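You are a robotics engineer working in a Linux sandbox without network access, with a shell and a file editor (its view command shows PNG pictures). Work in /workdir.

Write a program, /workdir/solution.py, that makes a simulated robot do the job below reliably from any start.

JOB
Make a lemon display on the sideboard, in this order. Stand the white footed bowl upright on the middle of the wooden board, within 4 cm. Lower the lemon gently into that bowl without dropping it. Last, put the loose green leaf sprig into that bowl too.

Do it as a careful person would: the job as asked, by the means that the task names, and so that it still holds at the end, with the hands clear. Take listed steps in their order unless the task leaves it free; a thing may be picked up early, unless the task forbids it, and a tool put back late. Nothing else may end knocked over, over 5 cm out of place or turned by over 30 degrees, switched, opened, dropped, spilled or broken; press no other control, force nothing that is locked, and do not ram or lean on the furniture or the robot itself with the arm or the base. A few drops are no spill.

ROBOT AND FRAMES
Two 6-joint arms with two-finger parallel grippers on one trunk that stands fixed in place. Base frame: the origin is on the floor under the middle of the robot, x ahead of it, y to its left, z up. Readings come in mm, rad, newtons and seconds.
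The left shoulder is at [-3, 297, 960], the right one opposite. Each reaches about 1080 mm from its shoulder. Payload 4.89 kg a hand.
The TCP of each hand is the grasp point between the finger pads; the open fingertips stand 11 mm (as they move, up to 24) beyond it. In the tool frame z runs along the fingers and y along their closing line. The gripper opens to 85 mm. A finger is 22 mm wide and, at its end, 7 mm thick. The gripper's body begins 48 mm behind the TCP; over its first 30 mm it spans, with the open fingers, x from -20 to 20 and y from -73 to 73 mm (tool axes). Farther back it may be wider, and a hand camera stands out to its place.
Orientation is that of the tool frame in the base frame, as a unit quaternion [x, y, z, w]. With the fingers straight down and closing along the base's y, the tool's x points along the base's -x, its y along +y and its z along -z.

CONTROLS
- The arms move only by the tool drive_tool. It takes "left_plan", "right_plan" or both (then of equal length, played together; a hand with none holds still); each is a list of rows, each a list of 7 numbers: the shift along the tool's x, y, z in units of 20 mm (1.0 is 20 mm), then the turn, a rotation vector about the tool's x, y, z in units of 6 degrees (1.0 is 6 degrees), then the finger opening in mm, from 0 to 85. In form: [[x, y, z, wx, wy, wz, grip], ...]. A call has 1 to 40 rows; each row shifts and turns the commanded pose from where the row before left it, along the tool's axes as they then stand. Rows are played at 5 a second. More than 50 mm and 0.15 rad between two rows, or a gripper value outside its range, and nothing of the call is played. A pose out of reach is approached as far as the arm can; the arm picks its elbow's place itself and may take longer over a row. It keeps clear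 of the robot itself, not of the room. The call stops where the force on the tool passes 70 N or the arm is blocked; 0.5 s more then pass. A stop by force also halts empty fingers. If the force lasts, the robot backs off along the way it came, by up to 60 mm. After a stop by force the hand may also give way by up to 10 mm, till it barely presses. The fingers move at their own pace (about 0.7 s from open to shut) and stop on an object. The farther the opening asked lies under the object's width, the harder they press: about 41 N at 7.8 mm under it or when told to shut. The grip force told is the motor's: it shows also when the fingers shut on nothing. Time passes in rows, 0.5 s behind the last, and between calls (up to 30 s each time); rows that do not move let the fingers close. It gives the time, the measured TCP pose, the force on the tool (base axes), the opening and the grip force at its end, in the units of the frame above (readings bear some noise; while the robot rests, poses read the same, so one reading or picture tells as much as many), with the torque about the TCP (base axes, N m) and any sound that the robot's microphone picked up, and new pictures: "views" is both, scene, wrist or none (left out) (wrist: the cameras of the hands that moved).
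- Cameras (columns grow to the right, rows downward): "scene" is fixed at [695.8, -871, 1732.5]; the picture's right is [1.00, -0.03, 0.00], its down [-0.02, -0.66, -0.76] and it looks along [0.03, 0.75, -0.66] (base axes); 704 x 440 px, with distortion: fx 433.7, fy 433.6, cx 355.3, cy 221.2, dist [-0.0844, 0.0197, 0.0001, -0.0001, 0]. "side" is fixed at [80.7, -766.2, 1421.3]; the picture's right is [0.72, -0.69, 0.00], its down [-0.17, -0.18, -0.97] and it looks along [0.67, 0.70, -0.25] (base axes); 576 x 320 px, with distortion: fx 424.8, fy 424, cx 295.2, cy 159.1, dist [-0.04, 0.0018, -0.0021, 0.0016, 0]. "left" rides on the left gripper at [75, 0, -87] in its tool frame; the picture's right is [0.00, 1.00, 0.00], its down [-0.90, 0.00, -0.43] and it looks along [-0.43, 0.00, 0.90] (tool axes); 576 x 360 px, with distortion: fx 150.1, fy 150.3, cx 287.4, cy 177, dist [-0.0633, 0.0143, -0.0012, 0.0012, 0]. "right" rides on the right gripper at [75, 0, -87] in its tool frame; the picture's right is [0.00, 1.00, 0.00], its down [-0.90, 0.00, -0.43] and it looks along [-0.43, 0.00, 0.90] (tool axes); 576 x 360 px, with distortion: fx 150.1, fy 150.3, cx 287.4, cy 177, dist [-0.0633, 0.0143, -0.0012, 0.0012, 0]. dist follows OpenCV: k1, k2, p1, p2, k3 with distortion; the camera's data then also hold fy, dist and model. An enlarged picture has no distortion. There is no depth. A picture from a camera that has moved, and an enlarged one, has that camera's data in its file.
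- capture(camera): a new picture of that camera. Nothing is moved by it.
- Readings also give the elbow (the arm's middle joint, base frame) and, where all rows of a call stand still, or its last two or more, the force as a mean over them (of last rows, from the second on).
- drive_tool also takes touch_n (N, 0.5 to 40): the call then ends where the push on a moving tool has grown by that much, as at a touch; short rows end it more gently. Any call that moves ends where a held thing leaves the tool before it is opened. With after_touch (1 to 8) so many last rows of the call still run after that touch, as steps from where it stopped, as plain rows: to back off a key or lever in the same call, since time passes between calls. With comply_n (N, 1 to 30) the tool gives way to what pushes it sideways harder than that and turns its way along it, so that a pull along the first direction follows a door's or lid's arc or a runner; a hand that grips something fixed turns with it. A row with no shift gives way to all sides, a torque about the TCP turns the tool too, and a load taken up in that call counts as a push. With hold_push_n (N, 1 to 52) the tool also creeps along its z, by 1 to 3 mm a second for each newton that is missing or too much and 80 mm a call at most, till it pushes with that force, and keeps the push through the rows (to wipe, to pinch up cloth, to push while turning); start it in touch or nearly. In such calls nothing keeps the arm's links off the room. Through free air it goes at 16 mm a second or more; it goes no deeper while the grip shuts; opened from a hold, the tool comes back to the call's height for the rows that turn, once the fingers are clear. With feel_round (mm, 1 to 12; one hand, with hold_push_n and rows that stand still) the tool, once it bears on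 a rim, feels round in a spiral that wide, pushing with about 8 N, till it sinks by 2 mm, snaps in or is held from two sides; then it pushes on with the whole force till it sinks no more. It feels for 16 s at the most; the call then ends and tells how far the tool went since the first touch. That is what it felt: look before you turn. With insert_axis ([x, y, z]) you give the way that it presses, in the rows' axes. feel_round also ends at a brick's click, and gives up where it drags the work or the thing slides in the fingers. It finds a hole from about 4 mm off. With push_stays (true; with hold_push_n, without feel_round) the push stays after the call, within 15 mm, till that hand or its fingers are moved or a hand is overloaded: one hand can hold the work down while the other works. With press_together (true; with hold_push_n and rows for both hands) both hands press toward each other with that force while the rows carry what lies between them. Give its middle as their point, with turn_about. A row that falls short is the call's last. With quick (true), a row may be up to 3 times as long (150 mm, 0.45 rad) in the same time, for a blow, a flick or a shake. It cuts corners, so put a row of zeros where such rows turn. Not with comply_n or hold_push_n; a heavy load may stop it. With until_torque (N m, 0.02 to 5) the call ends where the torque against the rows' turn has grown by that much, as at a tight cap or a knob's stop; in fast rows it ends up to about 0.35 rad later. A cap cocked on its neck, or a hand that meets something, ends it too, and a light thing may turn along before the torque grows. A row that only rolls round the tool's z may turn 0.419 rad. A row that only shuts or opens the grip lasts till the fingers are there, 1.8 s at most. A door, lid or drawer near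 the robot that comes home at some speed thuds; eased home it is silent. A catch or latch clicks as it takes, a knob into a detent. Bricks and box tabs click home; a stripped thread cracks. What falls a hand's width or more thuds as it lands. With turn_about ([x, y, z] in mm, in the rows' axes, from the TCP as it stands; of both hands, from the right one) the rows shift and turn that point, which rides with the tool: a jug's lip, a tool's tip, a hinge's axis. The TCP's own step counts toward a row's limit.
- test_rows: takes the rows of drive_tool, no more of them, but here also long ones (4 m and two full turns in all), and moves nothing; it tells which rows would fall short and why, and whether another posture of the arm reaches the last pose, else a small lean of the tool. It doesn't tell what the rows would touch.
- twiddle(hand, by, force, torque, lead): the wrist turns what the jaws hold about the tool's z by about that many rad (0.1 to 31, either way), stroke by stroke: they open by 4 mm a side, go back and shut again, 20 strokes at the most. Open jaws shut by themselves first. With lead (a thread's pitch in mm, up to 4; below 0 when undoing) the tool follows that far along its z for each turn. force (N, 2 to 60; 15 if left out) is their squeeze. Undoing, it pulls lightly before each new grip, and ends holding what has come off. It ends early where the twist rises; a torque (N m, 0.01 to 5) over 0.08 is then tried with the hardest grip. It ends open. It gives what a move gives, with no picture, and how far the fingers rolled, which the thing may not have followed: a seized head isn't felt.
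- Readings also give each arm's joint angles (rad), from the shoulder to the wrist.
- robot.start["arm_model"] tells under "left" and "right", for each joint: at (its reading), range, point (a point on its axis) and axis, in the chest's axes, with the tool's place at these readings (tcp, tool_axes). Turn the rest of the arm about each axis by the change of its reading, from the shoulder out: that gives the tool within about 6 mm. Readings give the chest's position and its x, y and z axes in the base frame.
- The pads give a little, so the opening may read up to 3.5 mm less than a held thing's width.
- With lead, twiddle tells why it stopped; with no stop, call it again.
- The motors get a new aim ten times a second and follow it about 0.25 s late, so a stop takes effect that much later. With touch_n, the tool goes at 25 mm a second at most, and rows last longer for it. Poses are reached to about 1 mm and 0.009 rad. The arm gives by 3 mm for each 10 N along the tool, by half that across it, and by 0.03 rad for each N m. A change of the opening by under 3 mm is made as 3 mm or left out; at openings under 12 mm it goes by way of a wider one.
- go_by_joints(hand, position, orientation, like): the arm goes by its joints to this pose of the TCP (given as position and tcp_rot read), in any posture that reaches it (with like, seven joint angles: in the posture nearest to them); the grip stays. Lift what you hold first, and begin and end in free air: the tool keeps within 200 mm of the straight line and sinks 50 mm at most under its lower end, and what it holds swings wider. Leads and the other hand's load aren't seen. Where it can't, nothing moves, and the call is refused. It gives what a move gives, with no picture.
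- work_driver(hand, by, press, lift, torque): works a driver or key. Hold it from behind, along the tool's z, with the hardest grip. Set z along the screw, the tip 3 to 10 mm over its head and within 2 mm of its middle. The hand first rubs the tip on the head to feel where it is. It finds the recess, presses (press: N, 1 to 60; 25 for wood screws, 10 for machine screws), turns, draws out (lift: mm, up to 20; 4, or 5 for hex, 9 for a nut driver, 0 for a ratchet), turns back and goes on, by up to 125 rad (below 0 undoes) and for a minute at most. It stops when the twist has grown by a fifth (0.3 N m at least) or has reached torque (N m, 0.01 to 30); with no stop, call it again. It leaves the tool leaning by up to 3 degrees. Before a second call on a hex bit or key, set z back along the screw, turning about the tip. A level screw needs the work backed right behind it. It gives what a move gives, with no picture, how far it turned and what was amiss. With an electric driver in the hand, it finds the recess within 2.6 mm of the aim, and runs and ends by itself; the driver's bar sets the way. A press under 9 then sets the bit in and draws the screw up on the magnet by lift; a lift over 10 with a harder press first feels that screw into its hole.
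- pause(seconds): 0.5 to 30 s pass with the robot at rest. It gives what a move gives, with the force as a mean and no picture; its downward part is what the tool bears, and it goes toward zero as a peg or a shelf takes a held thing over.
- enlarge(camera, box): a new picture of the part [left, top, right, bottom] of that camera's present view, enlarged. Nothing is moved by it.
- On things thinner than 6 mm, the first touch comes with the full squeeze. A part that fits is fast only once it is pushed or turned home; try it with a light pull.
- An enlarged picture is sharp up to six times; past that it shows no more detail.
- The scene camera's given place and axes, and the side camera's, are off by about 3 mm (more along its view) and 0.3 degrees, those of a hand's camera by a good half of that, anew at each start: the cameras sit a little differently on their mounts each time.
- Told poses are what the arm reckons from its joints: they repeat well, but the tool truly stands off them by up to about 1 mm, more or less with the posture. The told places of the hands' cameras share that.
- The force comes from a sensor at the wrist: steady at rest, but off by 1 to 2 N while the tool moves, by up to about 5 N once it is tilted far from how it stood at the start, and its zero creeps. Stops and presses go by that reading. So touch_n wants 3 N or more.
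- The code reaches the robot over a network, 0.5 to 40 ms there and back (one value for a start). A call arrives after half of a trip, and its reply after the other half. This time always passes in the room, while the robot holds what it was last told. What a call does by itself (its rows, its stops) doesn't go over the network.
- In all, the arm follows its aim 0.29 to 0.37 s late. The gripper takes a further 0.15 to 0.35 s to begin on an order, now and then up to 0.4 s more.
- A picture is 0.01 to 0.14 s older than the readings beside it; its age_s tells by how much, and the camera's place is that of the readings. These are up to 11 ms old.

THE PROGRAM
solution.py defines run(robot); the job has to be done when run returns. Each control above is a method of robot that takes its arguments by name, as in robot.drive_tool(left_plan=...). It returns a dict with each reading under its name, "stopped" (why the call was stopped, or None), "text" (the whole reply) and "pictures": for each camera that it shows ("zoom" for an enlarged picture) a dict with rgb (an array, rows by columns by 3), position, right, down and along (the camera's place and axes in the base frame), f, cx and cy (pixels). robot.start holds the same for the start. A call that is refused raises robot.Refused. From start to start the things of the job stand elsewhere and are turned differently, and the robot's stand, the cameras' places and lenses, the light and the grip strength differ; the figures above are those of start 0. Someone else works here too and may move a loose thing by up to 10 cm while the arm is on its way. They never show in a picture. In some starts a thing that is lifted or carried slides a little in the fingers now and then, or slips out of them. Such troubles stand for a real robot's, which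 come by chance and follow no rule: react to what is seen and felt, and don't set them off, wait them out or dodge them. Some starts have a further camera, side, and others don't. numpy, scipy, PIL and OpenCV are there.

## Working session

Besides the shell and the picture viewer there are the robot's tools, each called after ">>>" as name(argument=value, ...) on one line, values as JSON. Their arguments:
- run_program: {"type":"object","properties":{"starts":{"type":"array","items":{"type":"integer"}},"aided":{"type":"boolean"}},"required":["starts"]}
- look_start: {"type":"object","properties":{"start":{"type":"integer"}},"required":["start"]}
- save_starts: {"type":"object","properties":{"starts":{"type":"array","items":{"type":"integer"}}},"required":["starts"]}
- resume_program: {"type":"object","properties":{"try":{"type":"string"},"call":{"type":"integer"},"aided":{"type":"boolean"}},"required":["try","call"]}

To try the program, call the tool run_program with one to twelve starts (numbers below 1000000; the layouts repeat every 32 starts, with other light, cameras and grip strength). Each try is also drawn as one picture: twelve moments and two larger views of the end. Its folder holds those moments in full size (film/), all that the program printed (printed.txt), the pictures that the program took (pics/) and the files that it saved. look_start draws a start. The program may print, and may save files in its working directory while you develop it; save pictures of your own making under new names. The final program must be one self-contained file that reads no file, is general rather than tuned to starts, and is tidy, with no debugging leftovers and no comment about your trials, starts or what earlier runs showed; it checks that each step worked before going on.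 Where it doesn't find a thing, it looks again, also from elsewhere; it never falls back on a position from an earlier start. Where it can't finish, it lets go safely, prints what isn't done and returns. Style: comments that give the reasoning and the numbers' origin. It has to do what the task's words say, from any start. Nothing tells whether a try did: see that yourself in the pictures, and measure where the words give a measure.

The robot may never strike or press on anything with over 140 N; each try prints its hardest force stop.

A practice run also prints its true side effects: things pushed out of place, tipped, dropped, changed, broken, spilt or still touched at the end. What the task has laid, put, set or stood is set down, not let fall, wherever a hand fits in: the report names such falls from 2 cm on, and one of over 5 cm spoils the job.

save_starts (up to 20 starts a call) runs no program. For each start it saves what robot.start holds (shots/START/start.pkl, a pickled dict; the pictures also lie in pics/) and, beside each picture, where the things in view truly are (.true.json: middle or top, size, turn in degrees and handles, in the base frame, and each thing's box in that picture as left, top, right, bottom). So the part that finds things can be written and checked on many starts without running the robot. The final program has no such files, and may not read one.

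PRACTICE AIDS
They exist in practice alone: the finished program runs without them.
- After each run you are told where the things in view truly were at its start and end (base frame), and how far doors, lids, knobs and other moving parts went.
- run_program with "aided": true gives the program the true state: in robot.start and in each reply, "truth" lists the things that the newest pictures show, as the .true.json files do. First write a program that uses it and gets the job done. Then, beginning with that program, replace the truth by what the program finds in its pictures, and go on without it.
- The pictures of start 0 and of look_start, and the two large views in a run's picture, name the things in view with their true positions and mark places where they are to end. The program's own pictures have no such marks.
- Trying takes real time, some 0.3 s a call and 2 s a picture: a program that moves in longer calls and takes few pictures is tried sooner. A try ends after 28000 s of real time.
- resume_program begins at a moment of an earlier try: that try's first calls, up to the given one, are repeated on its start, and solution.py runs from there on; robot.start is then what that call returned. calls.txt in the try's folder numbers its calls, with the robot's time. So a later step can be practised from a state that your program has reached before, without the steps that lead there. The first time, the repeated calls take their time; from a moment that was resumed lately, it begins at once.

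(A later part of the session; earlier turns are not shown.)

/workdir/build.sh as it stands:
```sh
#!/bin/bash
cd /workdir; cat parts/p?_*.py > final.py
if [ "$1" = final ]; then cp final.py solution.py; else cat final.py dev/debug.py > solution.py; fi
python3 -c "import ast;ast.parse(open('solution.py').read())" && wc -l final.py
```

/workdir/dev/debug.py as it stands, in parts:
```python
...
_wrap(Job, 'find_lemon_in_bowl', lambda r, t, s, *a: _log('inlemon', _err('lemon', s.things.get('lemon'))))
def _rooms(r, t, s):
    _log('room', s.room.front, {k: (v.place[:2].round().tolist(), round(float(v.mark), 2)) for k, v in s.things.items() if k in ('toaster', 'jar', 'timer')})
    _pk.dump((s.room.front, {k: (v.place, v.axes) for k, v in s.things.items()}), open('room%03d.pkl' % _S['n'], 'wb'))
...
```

>>> run_program(starts=[96,97,98,99,100,101,102,103,104,105,106,107])

```text
start 96: the program crashed; ended at 8 s after 6 calls; force stops 0; side effects: none; picture: runs/020_start96/film.png
truly, at the start (base frame, mm): footed bowl middle [938.0, -369.0, 1005.0], turned -66.0 degrees; chopping board top [810.0, 83.0, 936.0], turned 90.0 degrees; lemon middle [837.0, 349.0, 943.0], turned 103.0 degrees; leaf sprig middle [772.0, 475.0, 921.0], turned -91.0 degrees
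truly, at the end (base frame, mm): footed bowl middle [938.0, -369.0, 1005.0], turned -66.0 degrees; chopping board top [810.0, 83.0, 936.0], turned 90.0 degrees; lemon middle [837.0, 349.0, 943.0], turned 103.0 degrees; leaf sprig middle [772.0, 475.0, 921.0], turned -91.0 degrees
Traceback (most recent call last):
  File "solution.py", line 1532, in run
    try: Job(_Spy(robot)).work()
         ~~~~~~~~~~~~~~~~~~~~~^^
  File "solution.py", line 1454, in work
    off = self.review()
  File "solution.py", line 1430, in review
    self.survey({"board", "bowl", "lemon", "sprig"} - self.in_bowl)
    ~~~~~~~~~~~^^^^^^^^^^^^^^^^^^^^^^^^^^^^^^^^^^^^^^^^^^^^^^^^^^^^
  File "solution.py", line 1506, in g
    t = _time.process_time(); r = f(*a, **k); after(r, _time.process_time() - t, *a); return r
                                              ~~~~~^^^^^^^^^^^^^^^^^^^^^^^^^^^^^^^^^
TypeError: _rooms() takes 3 positional arguments but 4 were given

start 97: the program crashed; ended at 9 s after 6 calls; force stops 0; side effects: none; picture: runs/020_start97/film.png
truly, at the start (base frame, mm): footed bowl middle [1022.0, -456.0, 1005.0], turned -1.0 degrees; chopping board top [866.0, -125.0, 936.0], turned 91.0 degrees; lemon middle [881.0, 130.0, 942.0], turned 163.0 degrees; leaf sprig middle [721.0, 274.0, 921.0], turned -16.0 degrees
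truly, at the end (base frame, mm): footed bowl middle [1022.0, -456.0, 1005.0], turned -1.0 degrees; chopping board top [866.0, -125.0, 936.0], turned 91.0 degrees; lemon middle [881.0, 130.0, 942.0], turned 163.0 degrees; leaf sprig middle [721.0, 274.0, 921.0], turned -16.0 degrees
Traceback (most recent call last):
  File "solution.py", line 1532, in run
    try: Job(_Spy(robot)).work()
         ~~~~~~~~~~~~~~~~~~~~~^^
  File "solution.py", line 1454, in work
    off = self.review()
  File "solution.py", line 1430, in review
    self.survey({"board", "bowl", "lemon", "sprig"} - self.in_bowl)
    ~~~~~~~~~~~^^^^^^^^^^^^^^^^^^^^^^^^^^^^^^^^^^^^^^^^^^^^^^^^^^^^
  File "solution.py", line 1506, in g
    t = _time.process_time(); r = f(*a, **k); after(r, _time.process_time() - t, *a); return r
                                              ~~~~~^^^^^^^^^^^^^^^^^^^^^^^^^^^^^^^^^
TypeError: _rooms() takes 3 positional arguments but 4 were given

start 98: the program crashed; ended at 8 s after 6 calls; force stops 0; side effects: none; picture: runs/020_start98/film.png
truly, at the start (base frame, mm): footed bowl middle [773.0, -351.0, 1005.0], turned -91.0 degrees; chopping board top [885.0, -26.0, 936.0], turned 90.0 degrees; lemon middle [1075.0, 413.0, 943.0], turned -69.0 degrees; leaf sprig middle [802.0, 492.0, 921.0], turned 42.0 degrees
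truly, at the end (base frame, mm): footed bowl middle [773.0, -351.0, 1005.0], turned -91.0 degrees; chopping board top [885.0, -26.0, 936.0], turned 90.0 degrees; lemon middle [1075.0, 413.0, 943.0], turned -69.0 degrees; leaf sprig middle [802.0, 492.0, 921.0], turned 42.0 degrees
Traceback (most recent call last):
  File "solution.py", line 1532, in run
    try: Job(_Spy(robot)).work()
         ~~~~~~~~~~~~~~~~~~~~~^^
  File "solution.py", line 1454, in work
    off = self.review()
  File "solution.py", line 1430, in review
    self.survey({"board", "bowl", "lemon", "sprig"} - self.in_bowl)
    ~~~~~~~~~~~^^^^^^^^^^^^^^^^^^^^^^^^^^^^^^^^^^^^^^^^^^^^^^^^^^^^
  File "solution.py", line 1506, in g
    t = _time.process_time(); r = f(*a, **k); after(r, _time.process_time() - t, *a); return r
                                              ~~~~~^^^^^^^^^^^^^^^^^^^^^^^^^^^^^^^^^
TypeError: _rooms() takes 3 positional arguments but 4 were given

start 99: the program crashed; ended at 8 s after 6 calls; force stops 0; side effects: none; picture: runs/020_start99/film.png
truly, at the start (base frame, mm): footed bowl middle [945.0, -397.0, 1005.0], turned -53.0 degrees; chopping board top [752.0, 60.0, 936.0], turned -178.0 degrees; lemon middle [777.0, 354.0, 943.0], turned 87.0 degrees; leaf sprig middle [658.0, 540.0, 921.0], turned -94.0 degrees
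truly, at the end (base frame, mm): footed bowl middle [945.0, -397.0, 1005.0], turned -53.0 degrees; chopping board top [752.0, 60.0, 936.0], turned -178.0 degrees; lemon middle [777.0, 354.0, 943.0], turned 87.0 degrees; leaf sprig middle [658.0, 540.0, 921.0], turned -94.0 degrees
Traceback (most recent call last):
  File "solution.py", line 1532, in run
    try: Job(_Spy(robot)).work()
         ~~~~~~~~~~~~~~~~~~~~~^^
  File "solution.py", line 1454, in work
    off = self.review()
  File "solution.py", line 1430, in review
    self.survey({"board", "bowl", "lemon", "sprig"} - self.in_bowl)
    ~~~~~~~~~~~^^^^^^^^^^^^^^^^^^^^^^^^^^^^^^^^^^^^^^^^^^^^^^^^^^^^
  File "solution.py", line 1506, in g
    t = _time.process_time(); r = f(*a, **k); after(r, _time.process_time() - t, *a); return r
                                              ~~~~~^^^^^^^^^^^^^^^^^^^^^^^^^^^^^^^^^
TypeError: _rooms() takes 3 positional arguments but 4 were given

start 100: the program crashed; ended at 8 s after 6 calls; force stops 0; side effects: none; picture: runs/020_start100/film.png
truly, at the start (base frame, mm): footed bowl middle [875.0, -404.0, 1005.0], turned 15.0 degrees; chopping board top [750.0, -26.0, 936.0], turned -177.0 degrees; lemon middle [1046.0, 318.0, 943.0], turned -49.0 degrees; leaf sprig middle [782.0, 364.0, 921.0], turned 75.0 degrees
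truly, at the end (base frame, mm): footed bowl middle [875.0, -404.0, 1005.0], turned 15.0 degrees; chopping board top [750.0, -26.0, 936.0], turned -177.0 degrees; lemon middle [1046.0, 318.0, 943.0], turned -49.0 degrees; leaf sprig middle [782.0, 364.0, 921.0], turned 75.0 degrees
Traceback (most recent call last):
  File "solution.py", line 1532, in run
    try: Job(_Spy(robot)).work()
         ~~~~~~~~~~~~~~~~~~~~~^^
  File "solution.py", line 1454, in work
    off = self.review()
  File "solution.py", line 1430, in review
    self.survey({"board", "bowl", "lemon", "sprig"} - self.in_bowl)
    ~~~~~~~~~~~^^^^^^^^^^^^^^^^^^^^^^^^^^^^^^^^^^^^^^^^^^^^^^^^^^^^
  File "solution.py", line 1506, in g
    t = _time.process_time(); r = f(*a, **k); after(r, _time.process_time() - t, *a); return r
                                              ~~~~~^^^^^^^^^^^^^^^^^^^^^^^^^^^^^^^^^
TypeError: _rooms() takes 3 positional arguments but 4 were given

start 101: the program crashed; ended at 8 s after 6 calls; force stops 0; side effects: none; picture: runs/020_start101/film.png
truly, at the start (base frame, mm): footed bowl middle [911.0, -352.0, 1005.0], turned -92.0 degrees; chopping board top [739.0, 40.0, 936.0], turned -89.0 degrees; lemon middle [962.0, 192.0, 943.0], turned -128.0 degrees; leaf sprig middle [740.0, 416.0, 921.0], turned 144.0 degrees
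truly, at the end (base frame, mm): footed bowl middle [911.0, -352.0, 1005.0], turned -92.0 degrees; chopping board top [739.0, 40.0, 936.0], turned -89.0 degrees; lemon middle [962.0, 192.0, 943.0], turned -128.0 degrees; leaf sprig middle [740.0, 416.0, 921.0], turned 144.0 degrees
Traceback (most recent call last):
  File "solution.py", line 1532, in run
    try: Job(_Spy(robot)).work()
         ~~~~~~~~~~~~~~~~~~~~~^^
  File "solution.py", line 1454, in work
    off = self.review()
  File "solution.py", line 1430, in review
    self.survey({"board", "bowl", "lemon", "sprig"} - self.in_bowl)
    ~~~~~~~~~~~^^^^^^^^^^^^^^^^^^^^^^^^^^^^^^^^^^^^^^^^^^^^^^^^^^^^
  File "solution.py", line 1506, in g
    t = _time.process_time(); r = f(*a, **k); after(r, _time.process_time() - t, *a); return r
                                              ~~~~~^^^^^^^^^^^^^^^^^^^^^^^^^^^^^^^^^
TypeError: _rooms() takes 3 positional arguments but 4 were given

start 102: the program crashed; ended at 7 s after 6 calls; force stops 0; side effects: none; picture: runs/020_start102/film.png
truly, at the start (base frame, mm): footed bowl middle [971.0, -304.0, 1005.0], turned 10.0 degrees; chopping board top [833.0, 5.0, 936.0], turned -174.0 degrees; lemon middle [1061.0, 247.0, 944.0], turned -92.0 degrees; leaf sprig middle [765.0, 507.0, 921.0], turned -69.0 degrees
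truly, at the end (base frame, mm): footed bowl middle [971.0, -304.0, 1005.0], turned 10.0 degrees; chopping board top [833.0, 5.0, 936.0], turned -174.0 degrees; lemon middle [1061.0, 247.0, 944.0], turned -92.0 degrees; leaf sprig middle [765.0, 507.0, 921.0], turned -69.0 degrees
Traceback (most recent call last):
  File "solution.py", line 1532, in run
    try: Job(_Spy(robot)).work()
         ~~~~~~~~~~~~~~~~~~~~~^^
  File "solution.py", line 1454, in work
    off = self.review()
  File "solution.py", line 1430, in review
    self.survey({"board", "bowl", "lemon", "sprig"} - self.in_bowl)
    ~~~~~~~~~~~^^^^^^^^^^^^^^^^^^^^^^^^^^^^^^^^^^^^^^^^^^^^^^^^^^^^
  File "solution.py", line 1506, in g
    t = _time.process_time(); r = f(*a, **k); after(r, _time.process_time() - t, *a); return r
                                              ~~~~~^^^^^^^^^^^^^^^^^^^^^^^^^^^^^^^^^
TypeError: _rooms() takes 3 positional arguments but 4 were given

start 103: the program crashed; ended at 7 s after 6 calls; force stops 0; side effects: none; picture: runs/020_start103/film.png
truly, at the start (base frame, mm): footed bowl middle [819.0, -306.0, 1005.0], turned 173.0 degrees; chopping board top [693.0, 37.0, 936.0], turned -171.0 degrees; lemon middle [945.0, 287.0, 943.0], turned 31.0 degrees; leaf sprig middle [698.0, 359.0, 921.0], turned -61.0 degrees
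truly, at the end (base frame, mm): footed bowl middle [819.0, -306.0, 1005.0], turned 173.0 degrees; chopping board top [693.0, 37.0, 936.0], turned -171.0 degrees; lemon middle [945.0, 287.0, 943.0], turned 31.0 degrees; leaf sprig middle [698.0, 359.0, 921.0], turned -61.0 degrees
Traceback (most recent call last):
  File "solution.py", line 1532, in run
    try: Job(_Spy(robot)).work()
         ~~~~~~~~~~~~~~~~~~~~~^^
  File "solution.py", line 1454, in work
    off = self.review()
  File "solution.py", line 1430, in review
    self.survey({"board", "bowl", "lemon", "sprig"} - self.in_bowl)
    ~~~~~~~~~~~^^^^^^^^^^^^^^^^^^^^^^^^^^^^^^^^^^^^^^^^^^^^^^^^^^^^
  File "solution.py", line 1506, in g
    t = _time.process_time(); r = f(*a, **k); after(r, _time.process_time() - t, *a); return r
                                              ~~~~~^^^^^^^^^^^^^^^^^^^^^^^^^^^^^^^^^
TypeError: _rooms() takes 3 positional arguments but 4 were given

start 104: the program crashed; ended at 8 s after 6 calls; force stops 0; side effects: none; picture: runs/020_start104/film.png
truly, at the start (base frame, mm): footed bowl middle [827.0, -340.0, 1005.0], turned 153.0 degrees; chopping board top [808.0, 108.0, 936.0], turned -86.0 degrees; lemon middle [781.0, 411.0, 942.0], turned 83.0 degrees; leaf sprig middle [710.0, 497.0, 921.0], turned -90.0 degrees
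truly, at the end (base frame, mm): footed bowl middle [827.0, -340.0, 1005.0], turned 153.0 degrees; chopping board top [808.0, 108.0, 936.0], turned -86.0 degrees; lemon middle [781.0, 411.0, 942.0], turned 83.0 degrees; leaf sprig middle [710.0, 497.0, 921.0], turned -90.0 degrees
Traceback (most recent call last):
  File "solution.py", line 1532, in run
    try: Job(_Spy(robot)).work()
         ~~~~~~~~~~~~~~~~~~~~~^^
  File "solution.py", line 1454, in work
    off = self.review()
  File "solution.py", line 1430, in review
    self.survey({"board", "bowl", "lemon", "sprig"} - self.in_bowl)
    ~~~~~~~~~~~^^^^^^^^^^^^^^^^^^^^^^^^^^^^^^^^^^^^^^^^^^^^^^^^^^^^
  File "solution.py", line 1506, in g
    t = _time.process_time(); r = f(*a, **k); after(r, _time.process_time() - t, *a); return r
                                              ~~~~~^^^^^^^^^^^^^^^^^^^^^^^^^^^^^^^^^
TypeError: _rooms() takes 3 positional arguments but 4 were given

start 105: the program crashed; ended at 7 s after 6 calls; force stops 0; side effects: none; picture: runs/020_start105/film.png
truly, at the start (base frame, mm): footed bowl middle [792.0, -398.0, 1005.0], turned 160.0 degrees; chopping board top [787.0, 35.0, 936.0], turned 177.0 degrees; lemon middle [735.0, 369.0, 943.0], turned -105.0 degrees; leaf sprig middle [763.0, 306.0, 921.0], turned 163.0 degrees
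truly, at the end (base frame, mm): footed bowl middle [792.0, -398.0, 1005.0], turned 160.0 degrees; chopping board top [787.0, 35.0, 936.0], turned 177.0 degrees; lemon middle [735.0, 369.0, 943.0], turned -105.0 degrees; leaf sprig middle [763.0, 306.0, 921.0], turned 163.0 degrees
Traceback (most recent call last):
  File "solution.py", line 1532, in run
    try: Job(_Spy(robot)).work()
         ~~~~~~~~~~~~~~~~~~~~~^^
  File "solution.py", line 1454, in work
    off = self.review()
  File "solution.py", line 1430, in review
    self.survey({"board", "bowl", "lemon", "sprig"} - self.in_bowl)
    ~~~~~~~~~~~^^^^^^^^^^^^^^^^^^^^^^^^^^^^^^^^^^^^^^^^^^^^^^^^^^^^
  File "solution.py", line 1506, in g
    t = _time.process_time(); r = f(*a, **k); after(r, _time.process_time() - t, *a); return r
                                              ~~~~~^^^^^^^^^^^^^^^^^^^^^^^^^^^^^^^^^
TypeError: _rooms() takes 3 positional arguments but 4 were given

start 106: the program crashed; ended at 8 s after 6 calls; force stops 0; side effects: none; picture: runs/020_start106/film.png
truly, at the start (base frame, mm): footed bowl middle [721.0, -408.0, 1005.0], turned 163.0 degrees; chopping board top [736.0, -51.0, 936.0], turned -83.0 degrees; lemon middle [757.0, 216.0, 942.0], turned 90.0 degrees; leaf sprig middle [887.0, 326.0, 921.0], turned 1.0 degrees
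truly, at the end (base frame, mm): footed bowl middle [721.0, -408.0, 1005.0], turned 163.0 degrees; chopping board top [736.0, -51.0, 936.0], turned -83.0 degrees; lemon middle [757.0, 216.0, 942.0], turned 90.0 degrees; leaf sprig middle [887.0, 326.0, 921.0], turned 1.0 degrees
Traceback (most recent call last):
  File "solution.py", line 1532, in run
    try: Job(_Spy(robot)).work()
         ~~~~~~~~~~~~~~~~~~~~~^^
  File "solution.py", line 1454, in work
    off = self.review()
  File "solution.py", line 1430, in review
    self.survey({"board", "bowl", "lemon", "sprig"} - self.in_bowl)
    ~~~~~~~~~~~^^^^^^^^^^^^^^^^^^^^^^^^^^^^^^^^^^^^^^^^^^^^^^^^^^^^
  File "solution.py", line 1506, in g
    t = _time.process_time(); r = f(*a, **k); after(r, _time.process_time() - t, *a); return r
                                              ~~~~~^^^^^^^^^^^^^^^^^^^^^^^^^^^^^^^^^
TypeError: _rooms() takes 3 positional arguments but 4 were given

start 107: the program crashed; ended at 8 s after 6 calls; force stops 0; side effects: none; picture: runs/020_start107/film.png
truly, at the start (base frame, mm): footed bowl middle [841.0, -465.0, 1005.0], turned -92.0 degrees; chopping board top [818.0, -172.0, 936.0], turned -172.0 degrees; lemon middle [1047.0, 132.0, 943.0], turned -10.0 degrees; leaf sprig middle [736.0, 268.0, 921.0], turned 8.0 degrees
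truly, at the end (base frame, mm): footed bowl middle [841.0, -465.0, 1005.0], turned -92.0 degrees; chopping board top [818.0, -172.0, 936.0], turned -172.0 degrees; lemon middle [1047.0, 132.0, 943.0], turned -10.0 degrees; leaf sprig middle [736.0, 268.0, 921.0], turned 8.0 degrees
Traceback (most recent call last):
  File "solution.py", line 1532, in run
    try: Job(_Spy(robot)).work()
         ~~~~~~~~~~~~~~~~~~~~~^^
  File "solution.py", line 1454, in work
    off = self.review()
  File "solution.py", line 1430, in review
    self.survey({"board", "bowl", "lemon", "sprig"} - self.in_bowl)
    ~~~~~~~~~~~^^^^^^^^^^^^^^^^^^^^^^^^^^^^^^^^^^^^^^^^^^^^^^^^^^^^
  File "solution.py", line 1506, in g
    t = _time.process_time(); r = f(*a, **k); after(r, _time.process_time() - t, *a); return r
                                              ~~~~~^^^^^^^^^^^^^^^^^^^^^^^^^^^^^^^^^
TypeError: _rooms() takes 3 positional arguments but 4 were given
```

```bash
cd /workdir; sed -i 's/^def _rooms(r, t, s):/def _rooms(r, t, s, *a):/' dev/debug.py; ./build.sh
```

```text
1471 final.py
```

>>> run_program(starts=[129])

```text
start 129: the program ran to its end; ended at 378 s after 164 calls; force stops 0; side effects: none; picture: runs/021_start129/film.png
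truly, at the start (base frame, mm): footed bowl middle [1022.0, -456.0, 1005.0], turned -1.0 degrees; chopping board top [866.0, -125.0, 936.0], turned 91.0 degrees; lemon middle [881.0, 130.0, 942.0], turned 163.0 degrees; leaf sprig middle [721.0, 274.0, 921.0], turned -16.0 degrees
truly, at the end (base frame, mm): footed bowl middle [866.0, -127.0, 1027.0], turned -8.0 degrees; chopping board top [866.0, -125.0, 936.0], turned 91.0 degrees; lemon middle [814.0, -129.0, 1060.0], turned -68.0 degrees; leaf sprig middle [875.0, -132.0, 1041.0], turned -70.0 degrees
truly, parts that move: right sideboard drawer slides from 0 (shut) to 330 (open) mm: 0 at the start, 0 to 0 on the way, 0 at the end; dial turns from 0 (shut) to 355 (open) degrees: 0 at the start, 0 to 0 on the way, 0 at the end; toaster cancel button slides from 0 (shut) to 2 (open) mm: -0 at the start, -0 to -0 on the way, -0 at the end; toaster browning dial turns from 0 (shut) to 250 (open) degrees: 100 at the start, 100 to 100 on the way, 100 at the end; toaster lever slides from 0 (shut) to 76 (open) mm: -0 at the start, -0 to -0 on the way, -0 at the end; left sideboard drawer slides from 0 (shut) to 330 (open) mm: 0 at the start, 0 to 0 on the way, 0 at the end
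Done: the bowl stands 7 mm from the board's middle, with the lemon and the sprig in it.
time 377.1 calls 164
```

>>> run_program(starts=[128,130,131,132,133,134,135,136,137,138,139,140])

```text
start 128: the program ran to its end; ended at 229 s after 110 calls; force stops 0; side effects: none; picture: runs/022_start128/film.png
truly, at the start (base frame, mm): footed bowl middle [938.0, -369.0, 1005.0], turned -66.0 degrees; chopping board top [810.0, 83.0, 936.0], turned 90.0 degrees; lemon middle [837.0, 349.0, 943.0], turned 103.0 degrees; leaf sprig middle [772.0, 475.0, 921.0], turned -91.0 degrees
truly, at the end (base frame, mm): footed bowl middle [810.0, 76.0, 1027.0], turned -67.0 degrees; chopping board top [810.0, 83.0, 936.0], turned 90.0 degrees; lemon middle [775.0, 51.0, 1061.0], turned -130.0 degrees; leaf sprig middle [845.0, 87.0, 1042.0], turned 109.0 degrees
truly, parts that move: right sideboard drawer slides from 0 (shut) to 330 (open) mm: 0 at the start, 0 to 0 on the way, 0 at the end; dial turns from 0 (shut) to 355 (open) degrees: 0 at the start, 0 to 0 on the way, 0 at the end; toaster browning dial turns from 0 (shut) to 250 (open) degrees: 100 at the start, 100 to 100 on the way, 100 at the end; toaster lever slides from 0 (shut) to 76 (open) mm: -0 at the start, -0 to -0 on the way, -0 at the end; left sideboard drawer slides from 0 (shut) to 330 (open) mm: 0 at the start, 0 to 0 on the way, 0 at the end; toaster cancel button slides from 0 (shut) to 2 (open) mm: -0 at the start, -0 to -0 on the way, -0 at the end
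Done: the bowl stands 12 mm from the board's middle, with the lemon and the sprig in it.
time 228.4 calls 110

start 130: the program ran to its end; ended at 293 s after 143 calls; force stops 0; side effects: none; picture: runs/022_start130/film.png
truly, at the start (base frame, mm): footed bowl middle [773.0, -351.0, 1005.0], turned -91.0 degrees; chopping board top [885.0, -26.0, 936.0], turned 90.0 degrees; lemon middle [1075.0, 413.0, 943.0], turned -69.0 degrees; leaf sprig middle [802.0, 492.0, 921.0], turned 42.0 degrees
truly, at the end (base frame, mm): footed bowl middle [893.0, -32.0, 1027.0], turned -88.0 degrees; chopping board top [885.0, -26.0, 936.0], turned 90.0 degrees; lemon middle [860.0, -32.0, 1059.0], turned 171.0 degrees; leaf sprig middle [886.0, -67.0, 1064.0], turned -5.0 degrees
truly, parts that move: right sideboard drawer slides from 0 (shut) to 330 (open) mm: 0 at the start, 0 to 0 on the way, 0 at the end; dial turns from 0 (shut) to 355 (open) degrees: 0 at the start, 0 to 0 on the way, 0 at the end; toaster browning dial turns from 0 (shut) to 250 (open) degrees: 100 at the start, 100 to 100 on the way, 100 at the end; toaster cancel button slides from 0 (shut) to 2 (open) mm: -0 at the start, -0 to -0 on the way, -0 at the end; toaster lever slides from 0 (shut) to 76 (open) mm: -0 at the start, -0 to -0 on the way, -0 at the end; left sideboard drawer slides from 0 (shut) to 330 (open) mm: 0 at the start, 0 to 0 on the way, 0 at the end
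Done: the bowl stands 8 mm from the board's middle, with the lemon and the sprig in it.
time 292.4 calls 143

start 131: the program ran to its end; ended at 231 s after 108 calls; force stops 0; side effects: none; picture: runs/022_start131/film.png
truly, at the start (base frame, mm): footed bowl middle [945.0, -397.0, 1005.0], turned -53.0 degrees; chopping board top [752.0, 60.0, 936.0], turned -178.0 degrees; lemon middle [777.0, 354.0, 943.0], turned 87.0 degrees; leaf sprig middle [658.0, 540.0, 921.0], turned -94.0 degrees
truly, at the end (base frame, mm): footed bowl middle [752.0, 62.0, 1027.0], turned -54.0 degrees; chopping board top [752.0, 60.0, 936.0], turned -178.0 degrees; lemon middle [700.0, 44.0, 1060.0], turned 121.0 degrees; leaf sprig middle [762.0, 61.0, 1041.0], turned -44.0 degrees
truly, parts that move: right sideboard drawer slides from 0 (shut) to 330 (open) mm: 0 at the start, 0 to 0 on the way, 0 at the end; dial turns from 0 (shut) to 355 (open) degrees: 0 at the start, 0 to 0 on the way, 0 at the end; toaster browning dial turns from 0 (shut) to 250 (open) degrees: 100 at the start, 100 to 100 on the way, 100 at the end; toaster lever slides from 0 (shut) to 76 (open) mm: -0 at the start, -0 to -0 on the way, -0 at the end; left sideboard drawer slides from 0 (shut) to 330 (open) mm: 0 at the start, 0 to 0 on the way, 0 at the end; toaster cancel button slides from 0 (shut) to 2 (open) mm: -0 at the start, -0 to -0 on the way, -0 at the end
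Done: the bowl stands 7 mm from the board's middle, with the lemon and the sprig in it.
time 230.5 calls 108

start 132: the program ran to its end; ended at 225 s after 112 calls; force stops 0; side effects: none; picture: runs/022_start132/film.png
truly, at the start (base frame, mm): footed bowl middle [875.0, -404.0, 1005.0], turned 15.0 degrees; chopping board top [750.0, -26.0, 936.0], turned -177.0 degrees; lemon middle [1046.0, 318.0, 943.0], turned -49.0 degrees; leaf sprig middle [782.0, 364.0, 921.0], turned 75.0 degrees
truly, at the end (base frame, mm): footed bowl middle [748.0, -26.0, 1027.0], turned 12.0 degrees; chopping board top [750.0, -26.0, 936.0], turned -177.0 degrees; lemon middle [701.0, -54.0, 1059.0], turned -93.0 degrees; leaf sprig middle [760.0, -12.0, 1041.0], turned 116.0 degrees
truly, parts that move: right sideboard drawer slides from 0 (shut) to 330 (open) mm: 0 at the start, 0 to 0 on the way, 0 at the end; toaster lever slides from 0 (shut) to 76 (open) mm: -0 at the start, -0 to -0 on the way, -0 at the end; toaster cancel button slides from 0 (shut) to 2 (open) mm: -0 at the start, -0 to -0 on the way, -0 at the end; toaster browning dial turns from 0 (shut) to 250 (open) degrees: 100 at the start, 100 to 100 on the way, 100 at the end; dial turns from 0 (shut) to 355 (open) degrees: 0 at the start, 0 to 0 on the way, 0 at the end; left sideboard drawer slides from 0 (shut) to 330 (open) mm: 0 at the start, 0 to 0 on the way, 0 at the end
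Done: the bowl stands 8 mm from the board's middle, with the lemon and the sprig in it.
time 224.6 calls 112

start 133: the program ran to its end; ended at 241 s after 116 calls; force stops 0; side effects: none; picture: runs/022_start133/film.png
truly, at the start (base frame, mm): footed bowl middle [911.0, -352.0, 1005.0], turned -92.0 degrees; chopping board top [739.0, 40.0, 936.0], turned -89.0 degrees; lemon middle [962.0, 192.0, 943.0], turned -128.0 degrees; leaf sprig middle [740.0, 416.0, 921.0], turned 144.0 degrees
truly, at the end (base frame, mm): footed bowl middle [740.0, 39.0, 1027.0], turned -93.0 degrees; chopping board top [739.0, 40.0, 936.0], turned -89.0 degrees; lemon middle [696.0, 55.0, 1060.0], turned -147.0 degrees; leaf sprig middle [767.0, 22.0, 1040.0], turned 55.0 degrees
truly, parts that move: right sideboard drawer slides from 0 (shut) to 330 (open) mm: 0 at the start, 0 to 0 on the way, 0 at the end; dial turns from 0 (shut) to 355 (open) degrees: 0 at the start, 0 to 0 on the way, 0 at the end; toaster browning dial turns from 0 (shut) to 250 (open) degrees: 100 at the start, 100 to 100 on the way, 100 at the end; toaster lever slides from 0 (shut) to 76 (open) mm: -0 at the start, -0 to -0 on the way, -0 at the end; left sideboard drawer slides from 0 (shut) to 330 (open) mm: 0 at the start, 0 to 0 on the way, 0 at the end; toaster cancel button slides from 0 (shut) to 2 (open) mm: -0 at the start, -0 to -0 on the way, -0 at the end
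Done: the bowl stands 5 mm from the board's middle, with the lemon and the sprig in it.
time 240.4 calls 116

start 134: the program ran to its end; ended at 239 s after 115 calls; force stops 0; side effects: none; picture: runs/022_start134/film.png
truly, at the start (base frame, mm): footed bowl middle [971.0, -304.0, 1005.0], turned 10.0 degrees; chopping board top [833.0, 5.0, 936.0], turned -174.0 degrees; lemon middle [1061.0, 247.0, 944.0], turned -92.0 degrees; leaf sprig middle [765.0, 507.0, 921.0], turned -69.0 degrees
truly, at the end (base frame, mm): footed bowl middle [834.0, 9.0, 1027.0], turned 7.0 degrees; chopping board top [833.0, 5.0, 936.0], turned -174.0 degrees; lemon middle [795.0, 48.0, 1060.0], turned -74.0 degrees; leaf sprig middle [835.0, 3.0, 1040.0], turned -110.0 degrees
truly, parts that move: right sideboard drawer slides from 0 (shut) to 330 (open) mm: 0 at the start, 0 to 0 on the way, 0 at the end; dial turns from 0 (shut) to 355 (open) degrees: 0.1 at the start, 0.1 to 0.1 on the way, 0.1 at the end; toaster browning dial turns from 0 (shut) to 250 (open) degrees: 100 at the start, 100 to 100 on the way, 100 at the end; toaster cancel button slides from 0 (shut) to 2 (open) mm: -0 at the start, -0 to -0 on the way, -0 at the end; toaster lever slides from 0 (shut) to 76 (open) mm: -0 at the start, -0 to -0 on the way, -0 at the end; left sideboard drawer slides from 0 (shut) to 330 (open) mm: 0 at the start, 0 to 0 on the way, 0 at the end
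Done: the bowl stands 7 mm from the board's middle, with the lemon and the sprig in it.
time 238.5 calls 115

start 135: the program ran to its end; ended at 165 s after 65 calls; force stops 0; side effects: none; picture: runs/022_start135/film.png
truly, at the start (base frame, mm): footed bowl middle [819.0, -306.0, 1005.0], turned 173.0 degrees; chopping board top [693.0, 37.0, 936.0], turned -171.0 degrees; lemon middle [945.0, 287.0, 943.0], turned 31.0 degrees; leaf sprig middle [698.0, 359.0, 921.0], turned -61.0 degrees
truly, at the end (base frame, mm): footed bowl middle [695.0, 38.0, 1027.0], turned 176.0 degrees; lemon middle [931.0, 281.0, 943.0], turned 30.0 degrees; leaf sprig middle [698.0, 359.0, 921.0], turned -61.0 degrees; toaster browning dial middle [930.0, 352.0, 952.0], turned to 99.8 degrees (shut 0.0, open 250.0); toaster plug middle [1097.0, 240.0, 1080.0], turned -90.0 degrees; toaster cord middle [1062.0, 292.0, 944.0]; toaster lever middle [900.0, 461.0, 1040.0], slid to -0.0 (shut 0.0, open 76.0); dial middle [1000.0, 100.0, 962.0], turned to 0.0 degrees (shut 0.0, open 355.0); toaster middle [900.0, 492.0, 1009.0], turned 0.0 degrees; kitchen timer middle [1000.0, 100.0, 931.0], turned 0.0 degrees; lid middle [1041.0, -60.0, 1081.0], turned 0.0 degrees; wooden board middle [693.0, 37.0, 925.0], turned -171.0 degrees; glass storage jar middle [1041.0, -60.0, 996.0], turned 0.0 degrees; left sideboard drawer middle [747.0, 350.0, 733.0], slid to 0.0 (shut 0.0, open 330.0)
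truly, parts that move: right sideboard drawer slides from 0 (shut) to 330 (open) mm: 0 at the start, 0 to 0 on the way, 0 at the end; dial turns from 0 (shut) to 355 (open) degrees: 0 at the start, 0 to 0 on the way, 0 at the end; toaster lever slides from 0 (shut) to 76 (open) mm: -0 at the start, -0 to -0 on the way, -0 at the end; toaster browning dial turns from 0 (shut) to 250 (open) degrees: 99.8 at the start, 99.8 to 99.8 on the way, 99.8 at the end; left sideboard drawer slides from 0 (shut) to 330 (open) mm: 0 at the start, 0 to 0 on the way, 0 at the end; toaster cancel button slides from 0 (shut) to 2 (open) mm: -0 at the start, -0 to -0 on the way, -0 at the end
Looking again: the left arm finds no clear way
Looking again: the left arm finds no clear way
Looking again: the left arm finds no clear way
Looking again: the left arm finds no clear way
Looking again: the left arm finds no clear way
Looking again: the left arm finds no clear way
Looking again: the left arm finds no clear way
Looking again: the left arm finds no clear way
Looking again: the left arm finds no clear way
Looking again: the left arm finds no clear way
Looking again: the left arm finds no clear way
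Looking again: the left arm finds no clear way
Looking again: the left arm finds no clear way
Looking again: the left arm finds no clear way
Not done: the lemon is not in the bowl; the leaf sprig is not in the bowl.
time 164.6 calls 65

start 136: the program ran to its end; ended at 296 s after 141 calls; force stops 0; side effects: none; picture: runs/022_start136/film.png
truly, at the start (base frame, mm): footed bowl middle [827.0, -340.0, 1005.0], turned 153.0 degrees; chopping board top [808.0, 108.0, 936.0], turned -86.0 degrees; lemon middle [781.0, 411.0, 942.0], turned 83.0 degrees; leaf sprig middle [710.0, 497.0, 921.0], turned -90.0 degrees
truly, at the end (base frame, mm): footed bowl middle [807.0, 100.0, 1027.0], turned 150.0 degrees; chopping board top [808.0, 108.0, 936.0], turned -86.0 degrees; lemon middle [759.0, 105.0, 1060.0], turned 80.0 degrees; leaf sprig middle [831.0, 97.0, 1038.0], turned 83.0 degrees
truly, parts that move: right sideboard drawer slides from 0 (shut) to 330 (open) mm: 0 at the start, 0 to 0 on the way, 0 at the end; dial turns from 0 (shut) to 355 (open) degrees: 0 at the start, 0 to 0 on the way, 0 at the end; toaster browning dial turns from 0 (shut) to 250 (open) degrees: 100 at the start, 100 to 100 on the way, 100 at the end; toaster lever slides from 0 (shut) to 76 (open) mm: -0 at the start, -0 to -0 on the way, -0 at the end; left sideboard drawer slides from 0 (shut) to 330 (open) mm: 0 at the start, 0 to 0 on the way, 0 at the end; toaster cancel button slides from 0 (shut) to 2 (open) mm: -0 at the start, -0 to -0 on the way, -0 at the end
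Looking again: the lemon is not in the fingers
Done: the bowl stands 11 mm from the board's middle, with the lemon and the sprig in it.
time 295.6 calls 141

start 137: the program ran to its end; ended at 232 s after 107 calls; force stops 0; side effects: none; picture: runs/022_start137/film.png
truly, at the start (base frame, mm): footed bowl middle [792.0, -398.0, 1005.0], turned 160.0 degrees; chopping board top [787.0, 35.0, 936.0], turned 177.0 degrees; lemon middle [735.0, 369.0, 943.0], turned -105.0 degrees; leaf sprig middle [763.0, 306.0, 921.0], turned 163.0 degrees
truly, at the end (base frame, mm): footed bowl middle [784.0, 36.0, 1027.0], turned 161.0 degrees; chopping board top [787.0, 35.0, 936.0], turned 177.0 degrees; lemon middle [746.0, 1.0, 1059.0], turned -76.0 degrees; leaf sprig middle [814.0, 45.0, 1040.0], turned 110.0 degrees
truly, parts that move: right sideboard drawer slides from 0 (shut) to 330 (open) mm: 0 at the start, 0 to 0 on the way, 0 at the end; dial turns from 0 (shut) to 355 (open) degrees: 0 at the start, 0 to 0 on the way, 0 at the end; toaster lever slides from 0 (shut) to 76 (open) mm: -0 at the start, -0 to -0 on the way, -0 at the end; toaster browning dial turns from 0 (shut) to 250 (open) degrees: 100 at the start, 100 to 100 on the way, 100 at the end; left sideboard drawer slides from 0 (shut) to 330 (open) mm: 0 at the start, 0 to 0 on the way, 0 at the end; toaster cancel button slides from 0 (shut) to 2 (open) mm: -0 at the start, -0 to -0 on the way, -0 at the end
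Done: the bowl stands 10 mm from the board's middle, with the lemon and the sprig in it.
time 231.1 calls 107

start 138: the program ran to its end; ended at 221 s after 107 calls; force stops 0; side effects: none; picture: runs/022_start138/film.png
truly, at the start (base frame, mm): footed bowl middle [721.0, -408.0, 1005.0], turned 163.0 degrees; chopping board top [736.0, -51.0, 936.0], turned -83.0 degrees; lemon middle [757.0, 216.0, 942.0], turned 90.0 degrees; leaf sprig middle [887.0, 326.0, 921.0], turned 1.0 degrees
truly, at the end (base frame, mm): footed bowl middle [739.0, -57.0, 1027.0], turned 166.0 degrees; chopping board top [736.0, -51.0, 936.0], turned -83.0 degrees; lemon middle [701.0, -99.0, 1060.0], turned 175.0 degrees; leaf sprig middle [748.0, -54.0, 1040.0], turned -21.0 degrees
truly, parts that move: right sideboard drawer slides from 0 (shut) to 330 (open) mm: 0 at the start, 0 to 0 on the way, 0 at the end; toaster cancel button slides from 0 (shut) to 2 (open) mm: -0 at the start, -0 to -0 on the way, -0 at the end; toaster browning dial turns from 0 (shut) to 250 (open) degrees: 100 at the start, 100 to 100 on the way, 100 at the end; dial turns from 0 (shut) to 355 (open) degrees: 0 at the start, 0 to 0 on the way, 0 at the end; toaster lever slides from 0 (shut) to 76 (open) mm: -0 at the start, -0 to -0 on the way, -0 at the end; left sideboard drawer slides from 0 (shut) to 330 (open) mm: 0 at the start, 0 to 0 on the way, 0 at the end
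Done: the bowl stands 9 mm from the board's middle, with the lemon and the sprig in it.
time 220.5 calls 107

start 139: the program ran to its end; ended at 344 s after 163 calls; force stops 0; side effects: none; picture: runs/022_start139/film.png
truly, at the start (base frame, mm): footed bowl middle [841.0, -465.0, 1005.0], turned -92.0 degrees; chopping board top [818.0, -172.0, 936.0], turned -172.0 degrees; lemon middle [1047.0, 132.0, 943.0], turned -10.0 degrees; leaf sprig middle [736.0, 268.0, 921.0], turned 8.0 degrees
truly, at the end (base frame, mm): footed bowl middle [821.0, -166.0, 1027.0], turned -93.0 degrees; lemon middle [771.0, -163.0, 1060.0], turned 60.0 degrees; leaf sprig middle [846.0, -176.0, 1038.0], turned 68.0 degrees
truly, parts that move: right sideboard drawer slides from 0 (shut) to 330 (open) mm: 0 at the start, 0 to 0 on the way, 0 at the end; dial turns from 0 (shut) to 355 (open) degrees: 0 at the start, 0 to 0.1 on the way, 0.1 at the end; toaster browning dial turns from 0 (shut) to 250 (open) degrees: 100 at the start, 100 to 100 on the way, 100 at the end; toaster cancel button slides from 0 (shut) to 2 (open) mm: -0 at the start, -0 to -0 on the way, -0 at the end; toaster lever slides from 0 (shut) to 76 (open) mm: -0 at the start, -0 to -0 on the way, -0 at the end; left sideboard drawer slides from 0 (shut) to 330 (open) mm: 0 at the start, 0 to 0 on the way, 0 at the end
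Done: the bowl stands 5 mm from the board's middle, with the lemon and the sprig in it.
time 343.5 calls 163

start 140: the program ran to its end; ended at 228 s after 110 calls; force stops 0; side effects: none; picture: runs/022_start140/film.png
truly, at the start (base frame, mm): footed bowl middle [803.0, -345.0, 1005.0], turned -93.0 degrees; chopping board top [712.0, -15.0, 936.0], turned -95.0 degrees; lemon middle [745.0, 353.0, 943.0], turned 75.0 degrees; leaf sprig middle [668.0, 480.0, 921.0], turned -103.0 degrees
truly, at the end (base frame, mm): footed bowl middle [714.0, -13.0, 1027.0], turned -90.0 degrees; chopping board top [712.0, -15.0, 936.0], turned -95.0 degrees; lemon middle [671.0, -46.0, 1060.0], turned 100.0 degrees; leaf sprig middle [731.0, -17.0, 1042.0], turned -64.0 degrees
truly, parts that move: right sideboard drawer slides from 0 (shut) to 330 (open) mm: 0 at the start, 0 to 0 on the way, 0 at the end; dial turns from 0 (shut) to 355 (open) degrees: 0 at the start, 0 to 0 on the way, 0 at the end; toaster lever slides from 0 (shut) to 76 (open) mm: -0 at the start, -0 to -0 on the way, -0 at the end; toaster browning dial turns from 0 (shut) to 250 (open) degrees: 100 at the start, 100 to 100 on the way, 100 at the end; left sideboard drawer slides from 0 (shut) to 330 (open) mm: 0 at the start, 0 to 0 on the way, 0 at the end; toaster cancel button slides from 0 (shut) to 2 (open) mm: -0 at the start, -0 to -0 on the way, -0 at the end
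Done: the bowl stands 3 mm from the board's middle, with the lemon and the sprig in it.
time 227.0 calls 110
```

```bash
cd /workdir; grep -v TROUBLE runs/022_start135/log.txt | tail -22 | cut -c1-150; echo ....; grep -n TROUBLE -B22 -A3 runs/022_start136/log.txt | cut -c1-150; python3 dev/sm.py 022 | grep -v "no clear" | cut -c1-150 | sed 's#/0##g'
```

```text
121.0   #61 l 1  [944. 285. 944.] F [ 0. -1.  1.] w 58.4 11.9  
123.0   #62 l 7  [ 929.  279. 1031.] F [ 0. -1. -2.] w 58.4 11.2  
123.0 plan [ 644.   50. 1063.] [-11.   1. 132.] open 72 cost 108 gap 8 t0.6
123.0 lowering lemon left cost 108 [ 644.   50. 1063.] [-11.   1. 132.]
123.0 plan [ 648.   51. 1059.] [  9.  -2. -24.] open 72 cost 109 gap 8 t0.6
123.0 lowering lemon right cost 109 [ 648.   51. 1059.] [  9.  -2. -24.]
123.0 plan [ 644. -220.  944.] [ -1. -10.  26.] open 85 cost 33 gap 9 t0.1
123.0 plan [ 644. -220.  944.] [ -1. -10.  26.] open 85 cost 33 gap 9 t0.1
123.0 plan [ 644. -220.  944.] [ -1. -10.  26.] open 85 cost 33 gap 9 t0.1
123.0 plan [ 644. -220.  944.] [ -1. -10.  26.] open 85 cost 33 gap 9 t0.1
123.0 plan [ 644. -220.  944.] [ -1. -10.  26.] open 85 cost 33 gap 9 t0.1
123.0 plan [ 644. -220.  944.] [ -1. -10.  26.] open 85 cost 33 gap 9 t0.1
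123.0 plan [ 644. -220.  944.] [ -1. -10.  26.] open 85 cost 33 gap 9 t0.1
123.0 plan [ 644. -220.  944.] [ -1. -10.  26.] open 85 cost 33 gap 9 t0.1
123.0 plan [ 644. -220.  944.] [ -1. -10.  26.] open 85 cost 33 gap 9 t0.1
123.0 plan [ 644. -220.  944.] [ -1. -10.  26.] open 85 cost 33 gap 9 t0.1
123.0 plan [ 644. -220.  944.] [ -1. -10.  26.] open 85 cost 33 gap 9 t0.1
123.0 plan [ 644. -220.  944.] [ -1. -10.  26.] open 85 cost 33 gap 9 t0.1
123.0 plan [ 644. -220.  944.] [ -1. -10.  26.] open 85 cost 33 gap 9 t0.1
157.6   #63 l 25 5 [930. 279. 944.] F [ 1. -0.  1.] w 58.4 11.5 stopped in row 20 (left hand): TOUCH 
158.9   #64 l 1  [930. 279. 944.] F [ 0. -0.  0.] w 85.1 0.0  
164.6   #65 l 25 8 [ 929.  279. 1061.] F [ 0. -1. -1.] w 85.1 0.0  
....
47- 87.3 plan [782. 411. 944.] [ 0. -0. 21.] open 77 cost 5 gap 11 t0.1
48- 87.3 plan [782. 411. 944.] [ 0. -0. 21.] open 70 cost 12 gap 13 t0.1
49- 90.7   #44 l 2  [ 785.  411. 1034.] F [ 0. -0. -0.] w 85.3 0.2  
50- 95.4   #45 l 20 4 [784. 411. 942.] F [ 0. -0.  0.] w 85.3 0.0  
51- 95.4 find lemon [780. 411. 944.] m0.85 t0.1
52- 96.8   #47 weigh 0.2 0.04
53- 98.3   #48 l 1  [784. 411. 942.] F [ 0. -1.  0.] w 82.4 0.0  
54- 99.8   #49 l 1  [784. 411. 942.] F [ 0. -0.  0.] w 79.3 0.1  
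55-101.4   #50 l 1  [784. 411. 942.] F [ 0. -0.  0.] w 76.4 0.1  
56-102.9   #51 l 1  [784. 411. 942.] F [ 0. -0.  0.] w 73.3 0.0  
57-104.5   #52 l 1  [784. 411. 942.] F [ 0. -0.  0.] w 70.5 0.0  
58-106.0   #53 l 1  [784. 411. 942.] F [ 0. -0.  0.] w 67.1 0.0  
59-107.6   #54 l 1  [784. 411. 942.] F [ 0. -1.  0.] w 64.5 0.1  
60-109.1   #55 l 1  [784. 411. 942.] F [ 0. -0.  0.] w 61.1 0.1  
61-110.7   #56 l 1  [784. 411. 943.] F [ 0. -0.  1.] w 58.8 10.8  
62-112.3   #57 l 7  [ 784.  411. 1030.] F [-0.  0. -1.] w 58.5 0.0 stopped in row 6 (left hand): the held thing left the tool 
63-113.1   #58 l 1  [ 784.  411. 1030.] F [ 0.  0. -1.] w 55.6 0.1  
64-114.7   #59 l 1  [ 784.  411. 1030.] F [ 0. -0. -1.] w 52.8 0.1  
65-116.2   #60 l 1  [ 784.  411. 1030.] F [ 0. -0. -1.] w 48.9 0.1  
66-117.8   #61 l 1  [ 784.  411. 1030.] F [ 0.  0. -1.] w 45.5 0.1  
67-119.3   #62 l 1  [ 784.  411. 1030.] F [ 0.  0. -0.] w 42.9 0.1  
68-120.8   #63 l 1  [ 784.  411. 1030.] F [ 0.  0. -1.] w 85.3 0.0  
69:120.8 TROUBLE the lemon is not in the fingers
70-121.9   #64 l 2 8 [ 784.  411. 1034.] F [ 0. -0. -0.] w 85.3 0.0  
71-126.0   #65 l 17  [ 600.  380. 1370.] F [-1. -0. -3.] w 85.3 0.1  
72-126.0 find bowl [808.  95. 936.] m0.41 t4.3
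022_start128 bowl 0.40 board 0.56 sprig 0.52 lemon 0.60 held 0.43 gap 6 low 4.9 -7.3
022_start130 bowl 0.32 board 0.61 lemon 0.48 sprig 0.58 held 0.41 gap 4 low 6.9 0.4 -20.8
022_start131 bowl 0.35 board 0.60 lemon 0.62 sprig 0.64 held 0.39 gap 7 low 0.2 -12.2
022_start132 bowl 0.45 board 0.60 lemon 0.52 sprig 0.64 held 0.51 gap 9 low -3.3 2.1
022_start133 bowl 0.42 board 0.58 lemon 0.50 sprig 0.70 held 0.52 gap 8 low -0.1 -3.8
022_start134 bowl 0.43 board 0.60 lemon 0.53 sprig 0.59 held 0.50 gap 9 low -1.6 -6.5
022_start135 bowl 0.53 board 0.59 lemon 0.60 sprig 0.66 held 0.50 gap 8 low
022_start136 bowl 0.28 board 0.60 sprig 0.48 lemon 0.65 held 0.54 gap 7 low -4.4 -3.1
     112.3 #57 l 7 [ 784. 411. 1030.] F [-0. 0. -1.] w 58.5 0.0 stopped in row 6 (left hand): the held thing left the tool 
     120.8 TROUBLE the lemon is not in the fingers
022_start137 bowl 0.28 board 0.66 sprig 0.63 lemon 0.63 held 0.51 gap 7 low 7.3 -11.6
     177.4:sprigNone
022_start138 bowl 0.31 board 0.60 sprig 0.57 lemon 0.59 held 0.42 gap 7 low 4.4 -14.6
022_start139 bowl 0.41 board 0.59 sprig 0.58 lemon 0.42 held 0.39 gap 1 low -0.5 2.6 0.4 -2.5
     40.9:heldNone
022_start140 bowl 0.46 board 0.68 lemon 0.63 sprig 0.64 held 0.52 gap 10 low 0.5 -4.6
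```

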